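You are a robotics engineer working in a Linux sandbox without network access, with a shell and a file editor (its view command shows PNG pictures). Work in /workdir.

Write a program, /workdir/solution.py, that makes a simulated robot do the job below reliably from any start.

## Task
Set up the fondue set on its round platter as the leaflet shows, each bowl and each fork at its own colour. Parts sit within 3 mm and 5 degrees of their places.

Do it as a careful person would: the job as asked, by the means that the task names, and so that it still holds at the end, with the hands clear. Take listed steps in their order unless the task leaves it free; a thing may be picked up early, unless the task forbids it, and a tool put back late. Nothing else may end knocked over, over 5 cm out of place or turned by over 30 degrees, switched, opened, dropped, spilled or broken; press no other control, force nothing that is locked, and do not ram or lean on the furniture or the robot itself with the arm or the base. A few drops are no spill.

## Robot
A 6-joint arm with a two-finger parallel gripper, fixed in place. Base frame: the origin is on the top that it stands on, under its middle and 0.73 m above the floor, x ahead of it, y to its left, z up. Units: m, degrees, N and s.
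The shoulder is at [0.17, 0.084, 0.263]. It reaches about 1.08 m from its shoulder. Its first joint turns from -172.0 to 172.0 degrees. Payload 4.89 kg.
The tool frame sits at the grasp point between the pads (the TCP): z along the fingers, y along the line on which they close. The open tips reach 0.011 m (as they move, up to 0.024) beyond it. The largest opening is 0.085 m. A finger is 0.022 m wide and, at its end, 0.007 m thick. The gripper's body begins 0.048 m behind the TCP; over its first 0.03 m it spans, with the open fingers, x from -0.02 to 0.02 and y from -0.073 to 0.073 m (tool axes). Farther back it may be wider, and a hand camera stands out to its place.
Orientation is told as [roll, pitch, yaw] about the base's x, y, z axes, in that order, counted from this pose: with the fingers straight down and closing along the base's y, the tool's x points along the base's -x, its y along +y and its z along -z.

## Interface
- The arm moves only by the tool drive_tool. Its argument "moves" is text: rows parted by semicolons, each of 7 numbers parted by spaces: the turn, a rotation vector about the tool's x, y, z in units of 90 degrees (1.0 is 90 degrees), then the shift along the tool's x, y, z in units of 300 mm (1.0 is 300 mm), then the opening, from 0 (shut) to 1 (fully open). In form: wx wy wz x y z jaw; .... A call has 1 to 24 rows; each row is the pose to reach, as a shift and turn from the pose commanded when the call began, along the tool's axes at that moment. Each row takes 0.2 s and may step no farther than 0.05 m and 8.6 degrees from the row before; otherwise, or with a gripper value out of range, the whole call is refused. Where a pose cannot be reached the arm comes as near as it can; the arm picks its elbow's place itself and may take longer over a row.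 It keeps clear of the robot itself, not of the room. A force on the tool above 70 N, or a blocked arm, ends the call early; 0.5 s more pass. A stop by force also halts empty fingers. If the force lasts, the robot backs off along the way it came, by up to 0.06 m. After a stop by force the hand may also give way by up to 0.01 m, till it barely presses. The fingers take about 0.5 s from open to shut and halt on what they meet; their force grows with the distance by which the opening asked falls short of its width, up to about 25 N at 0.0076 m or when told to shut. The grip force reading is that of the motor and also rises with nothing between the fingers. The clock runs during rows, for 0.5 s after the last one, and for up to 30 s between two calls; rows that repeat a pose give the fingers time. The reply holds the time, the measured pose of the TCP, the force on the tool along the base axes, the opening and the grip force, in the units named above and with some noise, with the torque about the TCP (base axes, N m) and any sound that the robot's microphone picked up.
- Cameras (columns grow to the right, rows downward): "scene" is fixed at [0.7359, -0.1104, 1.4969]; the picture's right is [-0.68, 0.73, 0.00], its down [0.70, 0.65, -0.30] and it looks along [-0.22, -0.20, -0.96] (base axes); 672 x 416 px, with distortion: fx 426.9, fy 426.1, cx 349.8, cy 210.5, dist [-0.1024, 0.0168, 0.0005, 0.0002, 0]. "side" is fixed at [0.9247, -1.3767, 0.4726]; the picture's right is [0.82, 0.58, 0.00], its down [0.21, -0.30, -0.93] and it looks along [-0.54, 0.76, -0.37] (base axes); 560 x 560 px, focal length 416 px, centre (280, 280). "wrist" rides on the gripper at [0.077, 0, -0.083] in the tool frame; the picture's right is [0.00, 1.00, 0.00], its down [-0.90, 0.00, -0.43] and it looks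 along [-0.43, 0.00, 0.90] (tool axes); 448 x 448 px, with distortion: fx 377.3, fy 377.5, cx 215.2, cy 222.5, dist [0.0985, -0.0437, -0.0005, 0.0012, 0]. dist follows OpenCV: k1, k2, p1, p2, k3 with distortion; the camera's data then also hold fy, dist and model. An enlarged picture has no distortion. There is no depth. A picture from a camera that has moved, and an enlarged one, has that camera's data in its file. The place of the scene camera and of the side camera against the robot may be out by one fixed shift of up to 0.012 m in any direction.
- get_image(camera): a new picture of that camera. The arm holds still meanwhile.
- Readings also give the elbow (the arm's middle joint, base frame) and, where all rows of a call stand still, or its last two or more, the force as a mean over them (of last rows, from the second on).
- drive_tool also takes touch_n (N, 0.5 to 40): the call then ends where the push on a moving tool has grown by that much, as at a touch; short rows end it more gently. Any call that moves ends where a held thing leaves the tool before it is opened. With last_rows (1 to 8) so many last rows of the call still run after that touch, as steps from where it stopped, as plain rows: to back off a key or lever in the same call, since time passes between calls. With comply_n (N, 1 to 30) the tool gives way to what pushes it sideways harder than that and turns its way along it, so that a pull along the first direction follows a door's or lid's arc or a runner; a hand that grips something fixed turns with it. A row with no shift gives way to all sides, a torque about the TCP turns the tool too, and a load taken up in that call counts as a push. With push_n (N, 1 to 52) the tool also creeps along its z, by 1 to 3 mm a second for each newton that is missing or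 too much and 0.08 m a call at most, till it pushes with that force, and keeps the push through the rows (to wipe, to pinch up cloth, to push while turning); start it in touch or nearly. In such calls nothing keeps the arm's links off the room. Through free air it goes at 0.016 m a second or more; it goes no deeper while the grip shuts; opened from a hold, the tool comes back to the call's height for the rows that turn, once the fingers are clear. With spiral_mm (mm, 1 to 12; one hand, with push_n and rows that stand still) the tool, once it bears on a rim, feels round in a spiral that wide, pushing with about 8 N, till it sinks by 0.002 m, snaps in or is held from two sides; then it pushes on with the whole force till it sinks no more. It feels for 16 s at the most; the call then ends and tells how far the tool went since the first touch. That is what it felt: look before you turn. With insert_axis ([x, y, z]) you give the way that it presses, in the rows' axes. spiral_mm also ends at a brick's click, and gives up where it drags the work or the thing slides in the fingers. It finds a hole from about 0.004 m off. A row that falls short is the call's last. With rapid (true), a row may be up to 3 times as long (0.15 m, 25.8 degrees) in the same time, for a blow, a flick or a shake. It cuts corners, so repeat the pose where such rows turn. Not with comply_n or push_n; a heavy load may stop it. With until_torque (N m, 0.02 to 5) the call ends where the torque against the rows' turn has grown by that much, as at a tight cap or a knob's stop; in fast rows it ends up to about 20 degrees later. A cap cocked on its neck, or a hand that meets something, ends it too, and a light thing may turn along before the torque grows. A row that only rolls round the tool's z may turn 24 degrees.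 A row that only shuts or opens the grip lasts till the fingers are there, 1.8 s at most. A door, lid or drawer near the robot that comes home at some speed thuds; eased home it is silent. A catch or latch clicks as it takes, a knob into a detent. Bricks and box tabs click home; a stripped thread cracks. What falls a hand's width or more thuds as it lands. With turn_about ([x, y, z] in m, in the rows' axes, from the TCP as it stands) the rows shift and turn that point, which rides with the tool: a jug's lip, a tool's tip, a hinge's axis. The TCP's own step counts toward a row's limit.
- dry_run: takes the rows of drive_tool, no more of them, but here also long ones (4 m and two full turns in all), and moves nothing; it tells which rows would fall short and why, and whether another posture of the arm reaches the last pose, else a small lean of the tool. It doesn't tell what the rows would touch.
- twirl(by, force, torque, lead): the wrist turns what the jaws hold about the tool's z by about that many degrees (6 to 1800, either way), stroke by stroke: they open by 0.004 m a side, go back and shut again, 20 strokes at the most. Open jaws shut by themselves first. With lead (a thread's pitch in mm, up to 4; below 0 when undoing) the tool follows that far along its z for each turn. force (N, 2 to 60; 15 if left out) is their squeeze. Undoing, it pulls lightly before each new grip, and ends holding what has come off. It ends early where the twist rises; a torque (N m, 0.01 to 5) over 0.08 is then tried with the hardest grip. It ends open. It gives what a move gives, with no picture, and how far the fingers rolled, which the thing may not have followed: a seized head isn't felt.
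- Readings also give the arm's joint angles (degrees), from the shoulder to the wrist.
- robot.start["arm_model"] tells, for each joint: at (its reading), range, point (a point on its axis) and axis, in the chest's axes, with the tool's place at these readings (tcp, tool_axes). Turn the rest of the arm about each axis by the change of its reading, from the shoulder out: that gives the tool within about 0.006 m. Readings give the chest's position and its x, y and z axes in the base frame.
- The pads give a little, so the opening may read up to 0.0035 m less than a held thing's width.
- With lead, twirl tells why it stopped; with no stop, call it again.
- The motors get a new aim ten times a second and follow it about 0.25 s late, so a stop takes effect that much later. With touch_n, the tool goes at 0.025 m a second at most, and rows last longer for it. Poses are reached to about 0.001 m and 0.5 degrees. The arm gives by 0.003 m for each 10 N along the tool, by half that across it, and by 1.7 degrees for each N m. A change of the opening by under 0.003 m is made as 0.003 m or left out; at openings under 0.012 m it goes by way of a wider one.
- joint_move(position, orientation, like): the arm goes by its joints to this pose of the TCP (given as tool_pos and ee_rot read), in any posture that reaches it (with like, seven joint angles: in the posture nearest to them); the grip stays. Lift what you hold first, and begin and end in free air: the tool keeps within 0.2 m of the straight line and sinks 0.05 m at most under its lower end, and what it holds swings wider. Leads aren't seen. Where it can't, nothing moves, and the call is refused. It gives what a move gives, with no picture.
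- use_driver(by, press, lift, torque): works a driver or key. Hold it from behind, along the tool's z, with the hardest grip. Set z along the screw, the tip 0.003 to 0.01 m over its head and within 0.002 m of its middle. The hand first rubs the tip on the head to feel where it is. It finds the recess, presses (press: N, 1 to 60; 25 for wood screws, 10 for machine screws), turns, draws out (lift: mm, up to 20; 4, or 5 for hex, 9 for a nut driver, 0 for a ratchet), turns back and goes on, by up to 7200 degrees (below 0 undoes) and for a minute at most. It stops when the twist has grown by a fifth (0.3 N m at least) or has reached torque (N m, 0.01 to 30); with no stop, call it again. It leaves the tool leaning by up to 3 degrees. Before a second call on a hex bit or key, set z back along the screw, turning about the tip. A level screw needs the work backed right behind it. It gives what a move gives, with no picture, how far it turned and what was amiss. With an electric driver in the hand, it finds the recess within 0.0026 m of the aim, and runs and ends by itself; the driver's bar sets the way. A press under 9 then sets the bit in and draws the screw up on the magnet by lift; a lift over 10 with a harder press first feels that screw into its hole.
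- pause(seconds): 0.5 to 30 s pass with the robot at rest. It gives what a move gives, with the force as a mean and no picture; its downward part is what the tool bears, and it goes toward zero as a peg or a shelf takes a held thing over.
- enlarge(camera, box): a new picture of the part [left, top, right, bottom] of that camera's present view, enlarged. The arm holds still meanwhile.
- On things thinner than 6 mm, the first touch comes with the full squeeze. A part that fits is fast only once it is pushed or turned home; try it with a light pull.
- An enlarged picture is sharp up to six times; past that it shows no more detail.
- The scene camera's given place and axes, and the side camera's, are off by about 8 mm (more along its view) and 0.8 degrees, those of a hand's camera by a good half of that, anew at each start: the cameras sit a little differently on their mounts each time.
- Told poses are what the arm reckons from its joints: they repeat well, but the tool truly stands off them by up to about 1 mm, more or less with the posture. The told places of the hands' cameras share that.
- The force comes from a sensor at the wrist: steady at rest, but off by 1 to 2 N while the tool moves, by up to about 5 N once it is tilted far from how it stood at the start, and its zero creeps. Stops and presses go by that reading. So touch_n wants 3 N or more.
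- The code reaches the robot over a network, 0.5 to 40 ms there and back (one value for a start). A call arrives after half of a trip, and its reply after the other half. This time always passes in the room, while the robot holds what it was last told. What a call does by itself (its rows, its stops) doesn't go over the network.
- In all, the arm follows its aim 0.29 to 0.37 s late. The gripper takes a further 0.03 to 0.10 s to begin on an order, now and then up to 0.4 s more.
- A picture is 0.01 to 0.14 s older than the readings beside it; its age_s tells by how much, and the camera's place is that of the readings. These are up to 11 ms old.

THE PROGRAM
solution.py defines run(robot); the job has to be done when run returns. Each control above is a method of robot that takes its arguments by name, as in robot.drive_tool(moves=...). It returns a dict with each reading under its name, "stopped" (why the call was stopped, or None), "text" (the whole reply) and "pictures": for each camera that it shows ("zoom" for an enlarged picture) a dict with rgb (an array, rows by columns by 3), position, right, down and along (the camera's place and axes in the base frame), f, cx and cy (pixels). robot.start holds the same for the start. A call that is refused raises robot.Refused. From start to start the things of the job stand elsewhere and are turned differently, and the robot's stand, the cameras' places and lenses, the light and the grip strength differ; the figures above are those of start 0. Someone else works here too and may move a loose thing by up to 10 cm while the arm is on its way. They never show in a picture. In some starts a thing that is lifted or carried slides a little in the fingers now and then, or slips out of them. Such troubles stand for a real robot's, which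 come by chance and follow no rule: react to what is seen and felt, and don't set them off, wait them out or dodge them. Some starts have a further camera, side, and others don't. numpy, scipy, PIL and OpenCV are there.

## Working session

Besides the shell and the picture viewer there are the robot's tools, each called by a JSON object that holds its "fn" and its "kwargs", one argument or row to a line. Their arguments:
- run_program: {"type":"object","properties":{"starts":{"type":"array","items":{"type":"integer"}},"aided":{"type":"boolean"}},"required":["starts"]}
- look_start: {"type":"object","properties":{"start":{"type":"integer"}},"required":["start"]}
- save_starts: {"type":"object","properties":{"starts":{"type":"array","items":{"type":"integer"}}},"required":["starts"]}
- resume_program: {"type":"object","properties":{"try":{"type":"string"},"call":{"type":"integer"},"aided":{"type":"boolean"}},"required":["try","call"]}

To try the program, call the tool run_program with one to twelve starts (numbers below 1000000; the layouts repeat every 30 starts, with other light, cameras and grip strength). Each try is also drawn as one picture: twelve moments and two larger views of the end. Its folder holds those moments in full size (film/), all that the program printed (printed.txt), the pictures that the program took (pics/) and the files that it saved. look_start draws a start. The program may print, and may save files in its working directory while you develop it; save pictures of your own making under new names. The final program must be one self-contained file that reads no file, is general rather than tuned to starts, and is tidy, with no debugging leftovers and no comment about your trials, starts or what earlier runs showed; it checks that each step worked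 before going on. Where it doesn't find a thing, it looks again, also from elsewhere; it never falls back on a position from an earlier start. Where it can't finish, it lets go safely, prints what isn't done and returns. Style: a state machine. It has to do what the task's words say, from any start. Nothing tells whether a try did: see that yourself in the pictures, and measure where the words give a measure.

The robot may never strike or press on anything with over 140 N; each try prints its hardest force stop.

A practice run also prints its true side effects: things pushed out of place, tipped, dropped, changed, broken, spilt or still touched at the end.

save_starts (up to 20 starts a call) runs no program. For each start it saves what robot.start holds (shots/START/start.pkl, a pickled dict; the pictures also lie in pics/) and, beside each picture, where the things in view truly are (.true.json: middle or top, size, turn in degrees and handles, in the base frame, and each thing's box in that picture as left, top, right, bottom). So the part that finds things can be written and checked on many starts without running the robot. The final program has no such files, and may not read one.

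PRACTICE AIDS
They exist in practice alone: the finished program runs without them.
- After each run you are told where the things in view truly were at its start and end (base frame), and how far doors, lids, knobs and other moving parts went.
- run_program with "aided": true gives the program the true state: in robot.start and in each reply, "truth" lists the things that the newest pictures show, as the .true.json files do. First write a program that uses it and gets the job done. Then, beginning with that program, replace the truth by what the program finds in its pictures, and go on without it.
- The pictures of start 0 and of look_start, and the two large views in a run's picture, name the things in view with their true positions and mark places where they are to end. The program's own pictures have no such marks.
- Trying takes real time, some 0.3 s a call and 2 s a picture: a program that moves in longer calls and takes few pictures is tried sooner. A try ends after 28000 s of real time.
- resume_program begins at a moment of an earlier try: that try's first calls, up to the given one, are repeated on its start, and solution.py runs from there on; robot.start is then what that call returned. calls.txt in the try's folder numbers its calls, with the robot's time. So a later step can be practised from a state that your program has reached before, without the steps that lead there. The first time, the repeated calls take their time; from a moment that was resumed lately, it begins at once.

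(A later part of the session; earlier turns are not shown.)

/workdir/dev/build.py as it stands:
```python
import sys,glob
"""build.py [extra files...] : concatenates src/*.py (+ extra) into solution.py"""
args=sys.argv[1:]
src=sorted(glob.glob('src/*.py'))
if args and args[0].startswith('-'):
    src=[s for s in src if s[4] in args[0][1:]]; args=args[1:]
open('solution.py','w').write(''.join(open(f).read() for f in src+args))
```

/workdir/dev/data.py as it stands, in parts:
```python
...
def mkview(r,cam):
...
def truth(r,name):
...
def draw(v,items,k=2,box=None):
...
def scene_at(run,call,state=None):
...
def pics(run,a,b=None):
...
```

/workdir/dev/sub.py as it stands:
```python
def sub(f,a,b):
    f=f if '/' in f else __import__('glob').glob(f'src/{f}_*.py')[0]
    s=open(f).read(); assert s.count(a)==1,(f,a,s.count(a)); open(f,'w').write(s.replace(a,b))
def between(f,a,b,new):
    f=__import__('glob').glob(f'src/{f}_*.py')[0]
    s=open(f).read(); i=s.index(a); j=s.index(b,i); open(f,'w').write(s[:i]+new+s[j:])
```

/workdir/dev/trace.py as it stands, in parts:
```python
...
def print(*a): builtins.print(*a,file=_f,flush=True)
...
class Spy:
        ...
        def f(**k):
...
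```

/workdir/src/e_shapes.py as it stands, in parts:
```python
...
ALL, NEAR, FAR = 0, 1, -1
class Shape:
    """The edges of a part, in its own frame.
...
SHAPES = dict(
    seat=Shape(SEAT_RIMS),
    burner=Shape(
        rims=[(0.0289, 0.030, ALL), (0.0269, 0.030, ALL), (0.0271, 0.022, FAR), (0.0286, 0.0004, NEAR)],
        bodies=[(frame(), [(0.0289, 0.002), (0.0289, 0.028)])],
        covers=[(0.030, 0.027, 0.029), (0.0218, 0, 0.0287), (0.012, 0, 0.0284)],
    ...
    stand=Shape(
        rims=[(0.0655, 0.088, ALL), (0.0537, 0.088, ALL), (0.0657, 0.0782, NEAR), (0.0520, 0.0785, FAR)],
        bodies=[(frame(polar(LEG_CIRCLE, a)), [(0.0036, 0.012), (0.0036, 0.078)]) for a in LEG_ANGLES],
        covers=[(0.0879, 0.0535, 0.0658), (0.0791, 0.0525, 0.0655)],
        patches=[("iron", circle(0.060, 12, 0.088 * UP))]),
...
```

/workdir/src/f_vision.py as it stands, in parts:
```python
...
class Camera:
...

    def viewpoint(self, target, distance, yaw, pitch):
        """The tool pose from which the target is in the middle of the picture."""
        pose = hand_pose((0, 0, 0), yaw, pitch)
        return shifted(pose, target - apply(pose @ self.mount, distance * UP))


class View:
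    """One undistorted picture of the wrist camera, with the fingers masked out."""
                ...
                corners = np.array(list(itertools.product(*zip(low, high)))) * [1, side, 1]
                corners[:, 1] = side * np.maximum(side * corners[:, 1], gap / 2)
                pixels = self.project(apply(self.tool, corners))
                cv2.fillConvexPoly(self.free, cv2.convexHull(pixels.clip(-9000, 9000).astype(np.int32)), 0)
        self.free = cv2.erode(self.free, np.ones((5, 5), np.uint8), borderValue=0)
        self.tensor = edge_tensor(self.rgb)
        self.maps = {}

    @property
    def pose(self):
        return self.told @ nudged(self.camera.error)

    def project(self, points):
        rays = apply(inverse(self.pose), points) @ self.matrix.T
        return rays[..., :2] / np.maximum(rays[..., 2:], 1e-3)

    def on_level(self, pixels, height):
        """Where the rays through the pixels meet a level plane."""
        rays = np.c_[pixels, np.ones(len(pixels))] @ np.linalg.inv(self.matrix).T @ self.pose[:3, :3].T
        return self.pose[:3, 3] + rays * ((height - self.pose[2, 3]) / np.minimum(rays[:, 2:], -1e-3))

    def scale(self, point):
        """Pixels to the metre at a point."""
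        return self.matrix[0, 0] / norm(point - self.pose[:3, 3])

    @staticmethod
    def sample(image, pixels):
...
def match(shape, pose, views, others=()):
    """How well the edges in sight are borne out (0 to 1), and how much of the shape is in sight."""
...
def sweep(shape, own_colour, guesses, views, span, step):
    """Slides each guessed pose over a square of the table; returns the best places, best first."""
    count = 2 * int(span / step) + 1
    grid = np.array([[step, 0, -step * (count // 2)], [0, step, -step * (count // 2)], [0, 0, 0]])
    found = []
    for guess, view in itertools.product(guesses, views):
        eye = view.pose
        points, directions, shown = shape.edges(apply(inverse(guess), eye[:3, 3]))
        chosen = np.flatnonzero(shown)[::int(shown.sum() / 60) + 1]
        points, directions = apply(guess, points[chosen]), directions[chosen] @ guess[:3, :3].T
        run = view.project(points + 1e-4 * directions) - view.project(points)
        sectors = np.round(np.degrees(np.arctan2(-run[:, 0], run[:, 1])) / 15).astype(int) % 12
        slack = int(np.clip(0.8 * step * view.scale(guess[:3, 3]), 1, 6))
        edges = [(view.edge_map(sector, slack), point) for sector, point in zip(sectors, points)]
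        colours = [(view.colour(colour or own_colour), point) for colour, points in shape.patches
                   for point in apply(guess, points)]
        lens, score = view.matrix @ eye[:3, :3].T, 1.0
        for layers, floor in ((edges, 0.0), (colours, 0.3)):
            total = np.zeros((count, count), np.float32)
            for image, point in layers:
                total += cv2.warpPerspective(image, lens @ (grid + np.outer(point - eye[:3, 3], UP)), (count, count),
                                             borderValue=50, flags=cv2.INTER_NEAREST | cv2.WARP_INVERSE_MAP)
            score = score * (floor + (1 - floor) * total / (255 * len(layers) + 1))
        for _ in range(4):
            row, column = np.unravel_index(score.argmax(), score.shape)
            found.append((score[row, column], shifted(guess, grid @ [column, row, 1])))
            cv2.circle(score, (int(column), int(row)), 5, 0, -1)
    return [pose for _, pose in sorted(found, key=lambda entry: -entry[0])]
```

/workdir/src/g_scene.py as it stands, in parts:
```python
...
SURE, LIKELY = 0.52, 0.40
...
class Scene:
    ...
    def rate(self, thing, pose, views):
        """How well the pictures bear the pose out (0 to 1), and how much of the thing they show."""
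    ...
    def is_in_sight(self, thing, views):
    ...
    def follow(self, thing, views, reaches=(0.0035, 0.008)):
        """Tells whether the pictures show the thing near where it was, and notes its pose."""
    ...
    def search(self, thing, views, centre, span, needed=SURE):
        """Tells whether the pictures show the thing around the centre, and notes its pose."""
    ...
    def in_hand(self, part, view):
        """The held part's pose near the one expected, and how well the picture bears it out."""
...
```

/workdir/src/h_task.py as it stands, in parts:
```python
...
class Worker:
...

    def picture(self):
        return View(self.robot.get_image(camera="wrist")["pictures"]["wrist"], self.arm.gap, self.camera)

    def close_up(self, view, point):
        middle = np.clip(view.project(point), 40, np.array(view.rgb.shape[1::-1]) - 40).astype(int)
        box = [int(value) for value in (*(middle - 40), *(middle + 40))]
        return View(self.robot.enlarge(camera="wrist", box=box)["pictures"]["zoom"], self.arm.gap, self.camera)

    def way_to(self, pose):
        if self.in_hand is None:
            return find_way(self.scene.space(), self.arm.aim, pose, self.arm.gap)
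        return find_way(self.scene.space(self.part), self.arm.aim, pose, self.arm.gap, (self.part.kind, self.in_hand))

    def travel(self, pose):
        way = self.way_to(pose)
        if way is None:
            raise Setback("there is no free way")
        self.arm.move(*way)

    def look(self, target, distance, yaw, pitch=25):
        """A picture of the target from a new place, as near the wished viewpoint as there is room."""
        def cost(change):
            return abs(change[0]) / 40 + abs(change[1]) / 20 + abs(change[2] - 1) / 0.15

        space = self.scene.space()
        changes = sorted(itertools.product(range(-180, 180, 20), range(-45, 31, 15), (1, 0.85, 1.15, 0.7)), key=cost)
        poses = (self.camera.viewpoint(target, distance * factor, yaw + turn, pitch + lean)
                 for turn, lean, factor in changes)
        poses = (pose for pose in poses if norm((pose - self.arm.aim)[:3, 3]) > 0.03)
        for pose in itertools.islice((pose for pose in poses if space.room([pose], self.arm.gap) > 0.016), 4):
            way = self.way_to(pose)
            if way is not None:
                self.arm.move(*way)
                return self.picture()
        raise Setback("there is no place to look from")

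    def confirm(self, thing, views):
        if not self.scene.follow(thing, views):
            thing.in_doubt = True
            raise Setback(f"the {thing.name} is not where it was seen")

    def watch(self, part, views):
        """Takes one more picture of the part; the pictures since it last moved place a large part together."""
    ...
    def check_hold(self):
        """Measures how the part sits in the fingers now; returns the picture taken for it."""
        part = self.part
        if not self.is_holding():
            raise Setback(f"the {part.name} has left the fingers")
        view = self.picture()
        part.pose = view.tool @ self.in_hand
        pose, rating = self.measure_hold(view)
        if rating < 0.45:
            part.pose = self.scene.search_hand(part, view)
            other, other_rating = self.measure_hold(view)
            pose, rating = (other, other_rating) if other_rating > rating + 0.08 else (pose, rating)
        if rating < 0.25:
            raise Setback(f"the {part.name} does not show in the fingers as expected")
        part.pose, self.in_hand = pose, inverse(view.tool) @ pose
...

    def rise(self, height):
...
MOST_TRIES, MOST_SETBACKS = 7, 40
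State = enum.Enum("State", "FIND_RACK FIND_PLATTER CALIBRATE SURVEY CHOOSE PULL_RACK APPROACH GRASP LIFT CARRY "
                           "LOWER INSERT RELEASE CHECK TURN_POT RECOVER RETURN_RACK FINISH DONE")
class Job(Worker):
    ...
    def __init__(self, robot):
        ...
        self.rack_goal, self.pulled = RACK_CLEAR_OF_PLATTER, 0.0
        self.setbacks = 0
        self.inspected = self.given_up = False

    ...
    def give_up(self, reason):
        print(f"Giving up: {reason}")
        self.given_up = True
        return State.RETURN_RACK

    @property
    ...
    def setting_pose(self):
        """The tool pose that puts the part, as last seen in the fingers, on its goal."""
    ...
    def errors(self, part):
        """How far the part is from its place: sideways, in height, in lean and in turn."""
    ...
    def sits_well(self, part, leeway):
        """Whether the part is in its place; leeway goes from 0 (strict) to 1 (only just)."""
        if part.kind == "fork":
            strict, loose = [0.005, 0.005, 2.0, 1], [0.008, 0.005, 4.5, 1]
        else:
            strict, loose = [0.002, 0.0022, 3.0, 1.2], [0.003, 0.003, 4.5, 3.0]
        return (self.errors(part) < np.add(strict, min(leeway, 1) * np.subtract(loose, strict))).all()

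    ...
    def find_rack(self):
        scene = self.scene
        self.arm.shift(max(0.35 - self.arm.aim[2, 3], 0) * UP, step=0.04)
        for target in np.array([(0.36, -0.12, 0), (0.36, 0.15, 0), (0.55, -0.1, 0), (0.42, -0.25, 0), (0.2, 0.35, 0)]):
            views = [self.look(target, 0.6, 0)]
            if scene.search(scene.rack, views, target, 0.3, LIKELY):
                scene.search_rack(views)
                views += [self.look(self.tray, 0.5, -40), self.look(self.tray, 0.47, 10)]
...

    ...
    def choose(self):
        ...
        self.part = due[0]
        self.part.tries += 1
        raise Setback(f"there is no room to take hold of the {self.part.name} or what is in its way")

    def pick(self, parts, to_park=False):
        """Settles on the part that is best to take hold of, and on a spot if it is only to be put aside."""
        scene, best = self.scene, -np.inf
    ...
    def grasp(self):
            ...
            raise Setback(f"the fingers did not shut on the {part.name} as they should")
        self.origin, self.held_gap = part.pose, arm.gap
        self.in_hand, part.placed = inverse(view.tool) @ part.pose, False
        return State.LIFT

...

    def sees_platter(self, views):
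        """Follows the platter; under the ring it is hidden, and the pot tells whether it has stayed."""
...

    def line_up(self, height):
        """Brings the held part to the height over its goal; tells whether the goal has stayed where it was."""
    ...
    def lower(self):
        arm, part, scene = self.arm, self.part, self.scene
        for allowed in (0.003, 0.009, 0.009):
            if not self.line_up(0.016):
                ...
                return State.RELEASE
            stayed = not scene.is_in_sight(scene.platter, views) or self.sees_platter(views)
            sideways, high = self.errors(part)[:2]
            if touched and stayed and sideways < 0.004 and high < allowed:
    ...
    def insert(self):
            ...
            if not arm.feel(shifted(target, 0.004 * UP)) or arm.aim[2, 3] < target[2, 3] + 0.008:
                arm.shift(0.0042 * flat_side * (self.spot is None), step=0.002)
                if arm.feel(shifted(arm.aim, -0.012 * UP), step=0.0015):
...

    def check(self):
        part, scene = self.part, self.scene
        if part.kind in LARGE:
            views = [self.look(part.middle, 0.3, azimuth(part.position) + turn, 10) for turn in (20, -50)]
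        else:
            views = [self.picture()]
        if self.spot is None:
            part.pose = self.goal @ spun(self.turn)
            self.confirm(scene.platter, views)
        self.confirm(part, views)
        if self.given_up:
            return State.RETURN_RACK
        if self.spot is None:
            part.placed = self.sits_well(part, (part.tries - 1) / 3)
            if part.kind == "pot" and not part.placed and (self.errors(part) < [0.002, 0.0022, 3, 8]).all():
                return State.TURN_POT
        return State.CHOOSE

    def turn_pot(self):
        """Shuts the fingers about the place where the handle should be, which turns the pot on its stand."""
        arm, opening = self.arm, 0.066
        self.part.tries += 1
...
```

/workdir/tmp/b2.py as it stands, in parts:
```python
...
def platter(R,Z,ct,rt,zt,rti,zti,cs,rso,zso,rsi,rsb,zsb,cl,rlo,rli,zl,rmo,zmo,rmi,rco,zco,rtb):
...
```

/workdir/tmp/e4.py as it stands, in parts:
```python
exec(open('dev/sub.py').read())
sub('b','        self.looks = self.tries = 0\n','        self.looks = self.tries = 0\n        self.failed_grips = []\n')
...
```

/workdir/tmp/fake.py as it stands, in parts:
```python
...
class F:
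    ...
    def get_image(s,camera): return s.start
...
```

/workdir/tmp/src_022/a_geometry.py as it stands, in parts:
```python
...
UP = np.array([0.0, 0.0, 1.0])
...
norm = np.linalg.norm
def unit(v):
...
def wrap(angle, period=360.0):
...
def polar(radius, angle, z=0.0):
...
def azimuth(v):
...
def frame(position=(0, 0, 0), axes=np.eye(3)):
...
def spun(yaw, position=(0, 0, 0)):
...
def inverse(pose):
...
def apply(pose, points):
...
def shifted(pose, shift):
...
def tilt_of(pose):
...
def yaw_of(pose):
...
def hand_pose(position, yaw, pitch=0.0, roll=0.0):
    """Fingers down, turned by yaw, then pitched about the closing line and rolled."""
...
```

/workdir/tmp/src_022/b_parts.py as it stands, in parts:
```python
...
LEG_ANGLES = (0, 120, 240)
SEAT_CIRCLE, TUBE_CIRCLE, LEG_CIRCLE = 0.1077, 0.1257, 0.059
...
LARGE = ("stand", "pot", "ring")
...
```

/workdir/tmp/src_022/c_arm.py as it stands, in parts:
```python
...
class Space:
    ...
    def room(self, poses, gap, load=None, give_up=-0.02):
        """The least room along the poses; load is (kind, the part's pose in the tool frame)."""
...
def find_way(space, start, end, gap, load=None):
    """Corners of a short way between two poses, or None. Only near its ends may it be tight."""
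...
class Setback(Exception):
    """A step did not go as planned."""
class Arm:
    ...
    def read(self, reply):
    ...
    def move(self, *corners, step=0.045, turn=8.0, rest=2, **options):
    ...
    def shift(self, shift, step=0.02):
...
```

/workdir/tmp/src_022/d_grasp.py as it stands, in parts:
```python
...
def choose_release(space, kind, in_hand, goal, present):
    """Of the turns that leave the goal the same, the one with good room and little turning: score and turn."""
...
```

```bash
cd /workdir && cat > tmp/ed.py <<'E'
exec(open('dev/sub.py').read())
sub('f','''    def viewpoint(self, target, distance, yaw, pitch):
        """The tool pose from which the target is in the middle of the picture."""
        pose = hand_pose((0, 0, 0), yaw, pitch)
        return shifted(pose, target - apply(pose @ self.mount, distance * UP))
''','''    def viewpoint(self, target, distance, yaw, pitch, above=0.0):
        """The tool pose from which the target is in the middle of the picture, or so many focal lengths above."""
        pose = hand_pose((0, 0, 0), yaw, pitch)
        return shifted(pose, target - apply(pose @ self.mount, distance * unit([0, -above, 1])))
''')
between('h','    def picture(self)','    def close_up','''    def picture(self):
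        view = View(self.robot.get_image(camera="wrist")["pictures"]["wrist"], self.arm.gap, self.camera)
        if self.in_hand is not None:
            self.part.pose = view.tool @ self.in_hand
        return view

''')
between('h','    def way_to','    def travel','''    @property
    def load(self):
        return None if self.in_hand is None else (self.part.kind, self.in_hand)

    def space(self):
        return self.scene.space(self.part) if self.load else self.scene.space()

    def way_to(self, pose):
        return find_way(self.space(), self.arm.aim, pose, self.arm.gap, self.load)

''')
between('h','    def look(self','    def confirm','''    def look(self, target, distance, yaw, pitch=25):
        """A picture of the target from a new place, as near the wished viewpoint as there is room.

        With a part in the hand, the pitch is kept and the camera looks over the part.
        """
        def cost(change):
            return abs(change[0]) / 40 + abs(change[1]) / 20 + abs(change[2] - 1) / 0.15

        arm, space = self.arm, self.space()
        leans, above = ([0], 0.3) if self.load else (range(-45, 31, 15), 0.0)
        changes = sorted(itertools.product(range(-180, 180, 20), leans, (1, 0.85, 1.15, 0.7)), key=cost)
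        poses = (self.camera.viewpoint(target, distance * factor, yaw + turn, pitch + lean, above)
                 for turn, lean, factor in changes)
        poses = (pose for pose in poses
                 if norm((pose - arm.aim)[:3, 3]) > 0.03 and space.room([pose], arm.gap, self.load) > 0.016)
        for pose in itertools.islice(poses, 4):
            way = self.way_to(pose)
            if way is not None:
                arm.move(*way)
                return self.picture()
        raise Setback("there is no place to look from")

''')
sub('h','''        view = self.picture()
        part.pose = view.tool @ self.in_hand
        pose, rating''','''        view = self.picture()
        pose, rating''')
sub('h','''        self.given_up = True
        return State.RETURN_RACK
''','''        self.given_up, self.setbacks = True, max(self.setbacks, MOST_SETBACKS)
        return State.RETURN_RACK
''')
sub('h','''            strict, loose = [0.002, 0.0022, 3.0, 1.2], [0.003, 0.003, 4.5, 3.0]''','''            strict, loose = [0.002, 0.003, 3.0, 1.2], [0.003, 0.0035, 4.5, 3.0]''')
sub('h','''            strict, loose = [0.005, 0.005, 2.0, 1], [0.008, 0.005, 4.5, 1]''','''            strict, loose = [0.005, 0.005, 2.5, 1], [0.008, 0.005, 4.5, 1]''')
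between('h','    def sees_platter','    def line_up','''    def has_platter_stayed(self, views):
        """Follows the platter, unless the held part hides it."""
        scene = self.scene
        return not scene.is_in_sight(scene.platter, views) or scene.follow(scene.platter, views, (0.0025, 0.008))

    def look_back_at_platter(self):
        """Finds the platter from a place where the held part does not hide it; tells whether it has stayed."""
        scene, before, across = self.scene, self.scene.platter.position, self.arm.aim[:3, 0]
        views = [self.look(before + 0.05 * UP, 0.45, azimuth(-across), np.degrees(np.arcsin(across[2])))]
        if not (scene.follow(scene.platter, views) or scene.search(scene.platter, views, before, 0.13, LIKELY)):
            raise Setback("the platter does not show")
        return norm(scene.platter.position - before) < 0.005

    def carry(self):
        part, scene, has_stayed = self.part, self.scene, False
        self.check_hold()
        for _ in range(4):
            self.turn = choose_release(scene.space(part), part.kind, self.in_hand, self.goal, self.arm.aim)[1]
            if self.turn is None and self.spot is None:
                self.spot = self.origin
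                return State.CARRY
            self.turn = self.turn or 0
            self.travel(shifted(self.setting_pose(), 0.08 * UP))
            views = self.check_hold()
            if self.spot is not None or (
                    (has_stayed or scene.is_in_sight(scene.platter, views)) and self.has_platter_stayed(views)):
                return State.INSERT if part.kind == "fork" else State.LOWER
            has_stayed = self.look_back_at_platter()
        raise Setback("the platter keeps showing somewhere else")

''')
sub('h','''        scene = self.scene
        for _ in range(4):
            self.arm.move(shifted(self.setting_pose(), height * UP), step=0.02)
            views = self.check_hold()
            if self.spot is None and scene.is_in_sight(scene.platter, views) and not self.sees_platter(views):
''','''        for _ in range(4):
            self.arm.move(shifted(self.setting_pose(), height * UP), step=0.02)
            views = self.check_hold()
            if self.spot is None and not self.has_platter_stayed(views):
''')
sub('h','''        arm, part, scene = self.arm, self.part, self.scene
        for allowed in''','''        arm, part = self.arm, self.part
        for allowed in''')
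sub('h','''            stayed = not scene.is_in_sight(scene.platter, views) or self.sees_platter(views)
''','''            stayed = self.has_platter_stayed(views)
''')
sub('h','''        for _ in range(4):
            if not self.line_up(0.067):
                arm.shift(0.04 * UP)
                return State.CARRY
            target, flat_side = self.setting_pose(), (self.goal @ spun(self.turn))[:3, 1]
''','''        for aside in (0, 0, 0.0015, -0.0015):
            if not self.line_up(0.067):
                arm.shift(0.04 * UP)
                return State.CARRY
            flat_side = (self.goal @ spun(self.turn))[:3, 1]
            target = shifted(self.setting_pose(), aside * flat_side)
''')
sub('h','''                arm.shift(0.0042 * flat_side * (self.spot is None), step=0.002)''','''                arm.shift(0.0042 * flat_side * (self.spot is None), step=0.002)''')
between('h','    def check(self)','    def turn_pot','''    def check(self):
        """Looks at the part from where the hand is, and from two more places unless all is plainly well."""
        part, scene = self.part, self.scene
        set_at = part.pose if self.spot is not None else self.goal @ spun(self.turn)
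        part.pose, views = set_at, [] if part.kind in LARGE else [self.picture()]
        if not (views and scene.follow(part, views) and (
                self.spot is not None or scene.follow(scene.platter, views) and self.sits_well(part, 0))):
            part.pose = set_at
            views += [self.look(part.middle, 0.3, azimuth(part.position) + turn, 10) for turn in (20, -50)]
            if self.spot is None:
                self.confirm(scene.platter, views)
            self.confirm(part, views)
        if self.given_up:
            return State.RETURN_RACK
        if self.spot is None:
            part.placed = self.sits_well(part, (part.tries - 1) / 3)
            if part.kind == "pot" and not part.placed and (self.errors(part) < [0.002, 0.003, 3, 8]).all():
                return State.TURN_POT
        return State.CHOOSE

''')
sub('h','''            part.tries += 1
            if part.tries < MOST_TRIES + 2 and self.setbacks < MOST_SETBACKS + 2:
                self.spot = self.origin if part.tries >= MOST_TRIES or self.given_up else self.spot
                self.rise(0.03)
''','''            self.setbacks_in_hold += 1
            if self.setbacks_in_hold < 6 and self.setbacks < MOST_SETBACKS + 2:
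                if self.setbacks_in_hold >= (3 if part.kind == "fork" else 2) or self.given_up:
                    self.spot = self.origin
                    part.failed_grips.append((self.origin @ self.grip)[:3, :3])
                self.rise(0.03)
''')
sub('h','''        self.setbacks = 0
''','''        self.setbacks = self.setbacks_in_hold = 0
''')
sub('h','''        self.origin, self.held_gap = part.pose, arm.gap
''','''        self.origin, self.held_gap, self.setbacks_in_hold = part.pose, arm.gap, 0
''')
E
python3 tmp/ed.py && python3 dev/build.py dev/trace.py && cat tmp/fake.py | head -40
```

```text
import pickle,runpy,os,numpy as np
os.chdir('/workdir/tmp'); G=runpy.run_path('/workdir/solution.py')
from scipy.spatial.transform import Rotation as R
class F:
    class Refused(Exception): pass
    def __init__(s): s.start=pickle.load(open('/workdir/shots/0/start.pkl','rb')); s.T=G['Arm'](s).pose
    def drive_tool(s,moves,**k):
        r=[float(x) for x in moves.split(';')[-1].split()]; s.T=s.T@G['frame'](np.array(r[3:6])*.3,G['rotation'](np.array(r[:3])*90))
        return dict(s.start,pictures={},tool_pos=s.T[:3,3],ee_rot=R.from_matrix(s.T[:3,:3]@G['FINGERS_DOWN']).as_euler('xyz',degrees=True),finger_gap=r[6]*.085)
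    def get_image(s,camera): return s.start
G['run'](F())
```

```bash
cd /workdir && cat > tmp/v2.py <<'E'
exec(open('dev/data.py').read())
run='022_start70'
S,cam,N,d=scene_at(run,317,'LOWER'); f=N['stand']; ih=d['job']['in_hand']
for t,r in pics(run,317,338):
    v=mkview(r,cam); f.pose=v.tool@ih; t0=time.time(); p,q=S.in_hand(f,v); ih=inverse(v.tool)@p; T,tl=truth(r,'stand')
    print(t,round(q,2),((p-T)[:3,3]*1000).round(1),round(wrap(yaw_of(p)-yaw_of(T),120),1),round(time.time()-t0,2))
for call,pic in ((25,28),(25,31),(46,49),(64,67)):
    S,cam,N,d=scene_at(run,call,'APPROACH'); b=N['blue bowl']; V=views(run,cam,pic)
    if V: t0=time.time(); print(S.follow(b,V),b.pose[:3,2],S.rate(b,b.pose,V),time.time()-t0)
E
python3 tmp/v2.py | sed 's/np.float64//g'; timeout 200 python3 tmp/fake.py; tail -3 tmp/trace.txt | cut -c1-200
```

```text
317_stand_CARRY 0.88 [ 1.  -0.6 -0.1] 1.2 0.16
319_stand_LOWER 0.81 [0.4 0.3 2.5] -1.5 0.24
322_stand_LOWER 0.86 [-0.4  0.3  1.6] -1.4 0.24
324_stand_LOWER 0.85 [-0.4  0.3  1.6] -1.4 0.2
326_stand_LOWER 0.84 [-0.1 -0.7  0.4] 0.7 0.23
329_stand_LOWER 0.81 [-0.3 -0.2 -0. ] 0.0 0.23
331_stand_LOWER 0.87 [ 0.3 -1.2 -0. ] 0.0 0.18
333_stand_LOWER 0.85 [ 0.  -0.5  0.5] -1.6 0.23
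336_stand_LOWER 0.84 [-0.2 -1.1  0.6] -1.7 0.24
338_stand_LOWER 0.88 [-0.2 -1.2  0.8] -1.6 0.21
True [ 0.31 -0.    0.95] ((0.7727840325814823), (1.0)) 0.18365859985351562
True [0.31 0.02 0.95] ((0.7698207985753182), (1.0)) 0.0612032413482666
True [0.3  0.   0.96] ((0.7628953996771877), (1.0)) 0.17965245246887207
True [0.32 0.02 0.95] ((0.767680233458161), (1.0)) 0.1828467845916748
undone: ['burner', 'top', 'red bowl', 'purple bowl', 'white bowl', 'blue bowl', 'yellow bowl', 'green bowl', 'stand', 'pot', 'ring', 'red fork', 'purple fork', 'white fork', 'blue fork', 'yellow fork', 'green fork'] setbacks 40 calls 13 t 0.0
  11 RETURN_RACK cpu 0.0 
Not done: the burner is not in its place; the top is not in its place; the red bowl is not in its place; the purple bowl is not in its place; the white bowl is not in its place; the blue bowl is not i
  11 FINISH    cpu 0.0 
```

```bash
cd /workdir && cat > tmp/v2.py <<'E'
exec(open('dev/data.py').read())
import os
D=[]
for run in sorted(os.listdir('runs')):
    if run[:3] not in('021','022'): continue
    ST=pickle.load(open(f'runs/{run}/states.pkl','rb'))
    for i,(n,st,blob) in enumerate(ST):
        if st=='CARRY' and pickle.loads(blob)['part']=='stand':
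            S,cam,N,d=scene_at(run,n,'CARRY'); f=N['stand']
            for t,r in pics(run,n+1,ST[i+1][0]+2):
                v=mkview(r,cam); f.pose=v.tool@d['job']['in_hand']; p,q=S.in_hand(f,v); D.append((v,p))
            break
print(len(D))
for rad in (.0025,.003,.0036):
    print(rad,[(round(h*1000),round(np.mean([match(Shape([(rad,h,NEAR,frame(polar(LEG_CIRCLE,a))) for a in LEG_ANGLES],covers=SHAPES['stand'].covers),p,[v])[0] for v,p in D]),2)) for h in np.arange(-.004,.006,.001)])
sh=Shape([(.0036,0,NEAR,frame(polar(LEG_CIRCLE,a))) for a in LEG_ANGLES],covers=SHAPES['stand'].covers)
cv2.imwrite('tmp/a.png',cv2.cvtColor(np.hstack([draw(v,[(sh,p)],k=1) for v,p in D[1::9][:4]]),cv2.COLOR_RGB2BGR))
E
python3 tmp/v2.py | sed 's/np.float64//g'
```

```text
33
0.0025 [(-4, (0.23)), (-3, (0.25)), (-2, (0.3)), (-1, (0.34)), (0, (0.37)), (1, (0.37)), (2, (0.31)), (3, (0.24)), (4, (0.2)), (5, (0.18))]
0.003 [(-4, (0.24)), (-3, (0.25)), (-2, (0.29)), (-1, (0.35)), (0, (0.4)), (1, (0.43)), (2, (0.42)), (3, (0.38)), (4, (0.33)), (5, (0.27))]
0.0036 [(-4, (0.21)), (-3, (0.23)), (-2, (0.27)), (-1, (0.32)), (0, (0.37)), (1, (0.42)), (2, (0.44)), (3, (0.44)), (4, (0.41)), (5, (0.37))]
```

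View /workdir/tmp/a.png

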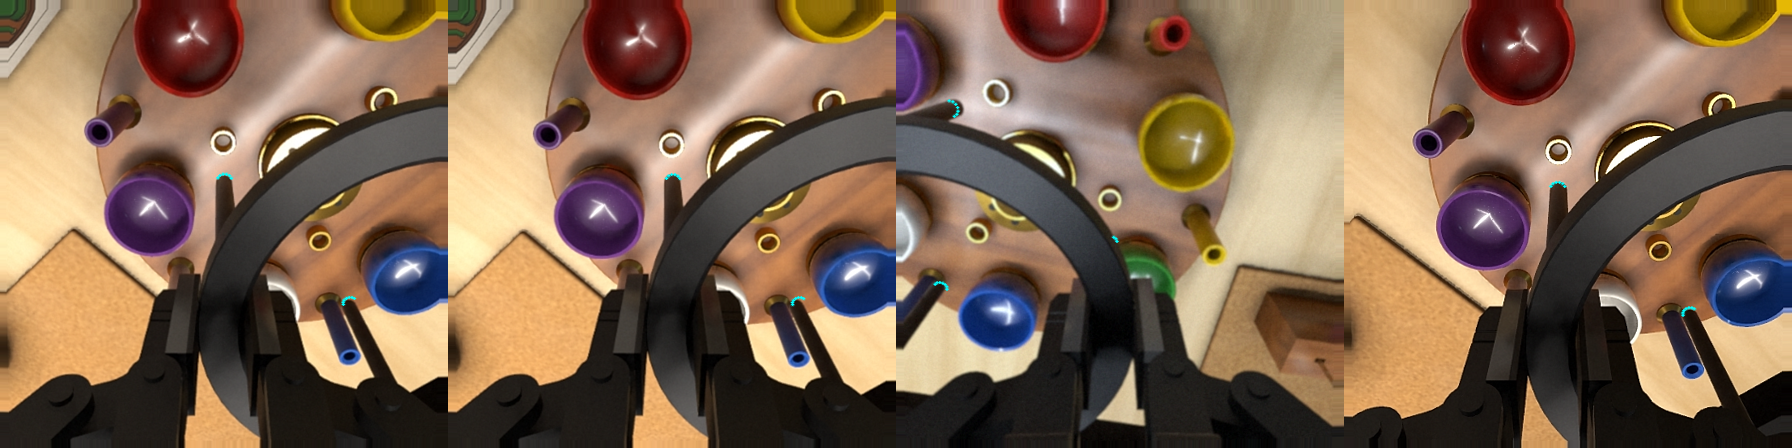

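```bash
cd /workdir && python3 - <<'E'
exec(open('dev/sub.py').read())
sub('e','''(0.0520, 0.0785, FAR)],
''','''(0.0520, 0.0785, FAR)]
        + [(0.0033, 0.0018, NEAR, frame(polar(LEG_CIRCLE, a))) for a in LEG_ANGLES],
''')
E
cat > tmp/v2.py <<'E'
exec(open('dev/data.py').read())
run='022_start70'
S,cam,N,d=scene_at(run,317,'LOWER'); f=N['stand']; ih=d['job']['in_hand']
for t,r in pics(run,317,338):
    v=mkview(r,cam); f.pose=v.tool@ih; t0=time.time(); p,q=S.in_hand(f,v); ih=inverse(v.tool)@p; T,tl=truth(r,'stand')
    print(t,round(q,2),((p-T)[:3,3]*1000).round(1),round(wrap(yaw_of(p)-yaw_of(T),120),1),round(tilt_of(p),1),tl)
E
python3 tmp/v2.py | sed 's/np.float64//g'; python3 dev/build.py dev/trace.py; df -h /workdir | tail -1; du -sh runs; rm -rf tmp/src_023; cp -r src tmp/src_023
```

```text
317_stand_CARRY 0.86 [ 1.  -0.6 -0.1] 1.2 0.1 0
319_stand_LOWER 0.74 [-0.   0.5  2.2] -1.5 0.9 1
322_stand_LOWER 0.78 [0.1 0.1 0.4] 0.2 0.5 1
324_stand_LOWER 0.81 [ 1.  -0.4 -0. ] 0.1 0.3 1
326_stand_LOWER 0.81 [ 0.6 -1.3 -0.1] 0.5 1.1 1
329_stand_LOWER 0.77 [ 0.1 -0.3 -0.3] -0.1 0.1 1
331_stand_LOWER 0.86 [ 0.7 -1.3 -0.3] -0.1 0.1 0
333_stand_LOWER 0.81 [ 1.3 -1.1  0.2] -0.1 0.7 1
336_stand_LOWER 0.79 [ 1.1 -1.7  0.3] -0.1 0.3 0
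338_stand_LOWER 0.85 [ 1.1 -1.8  0.4] -0.1 0.4 0
/dev/vda        252G  5.6G   76G   7% /
3.8G	runs
```

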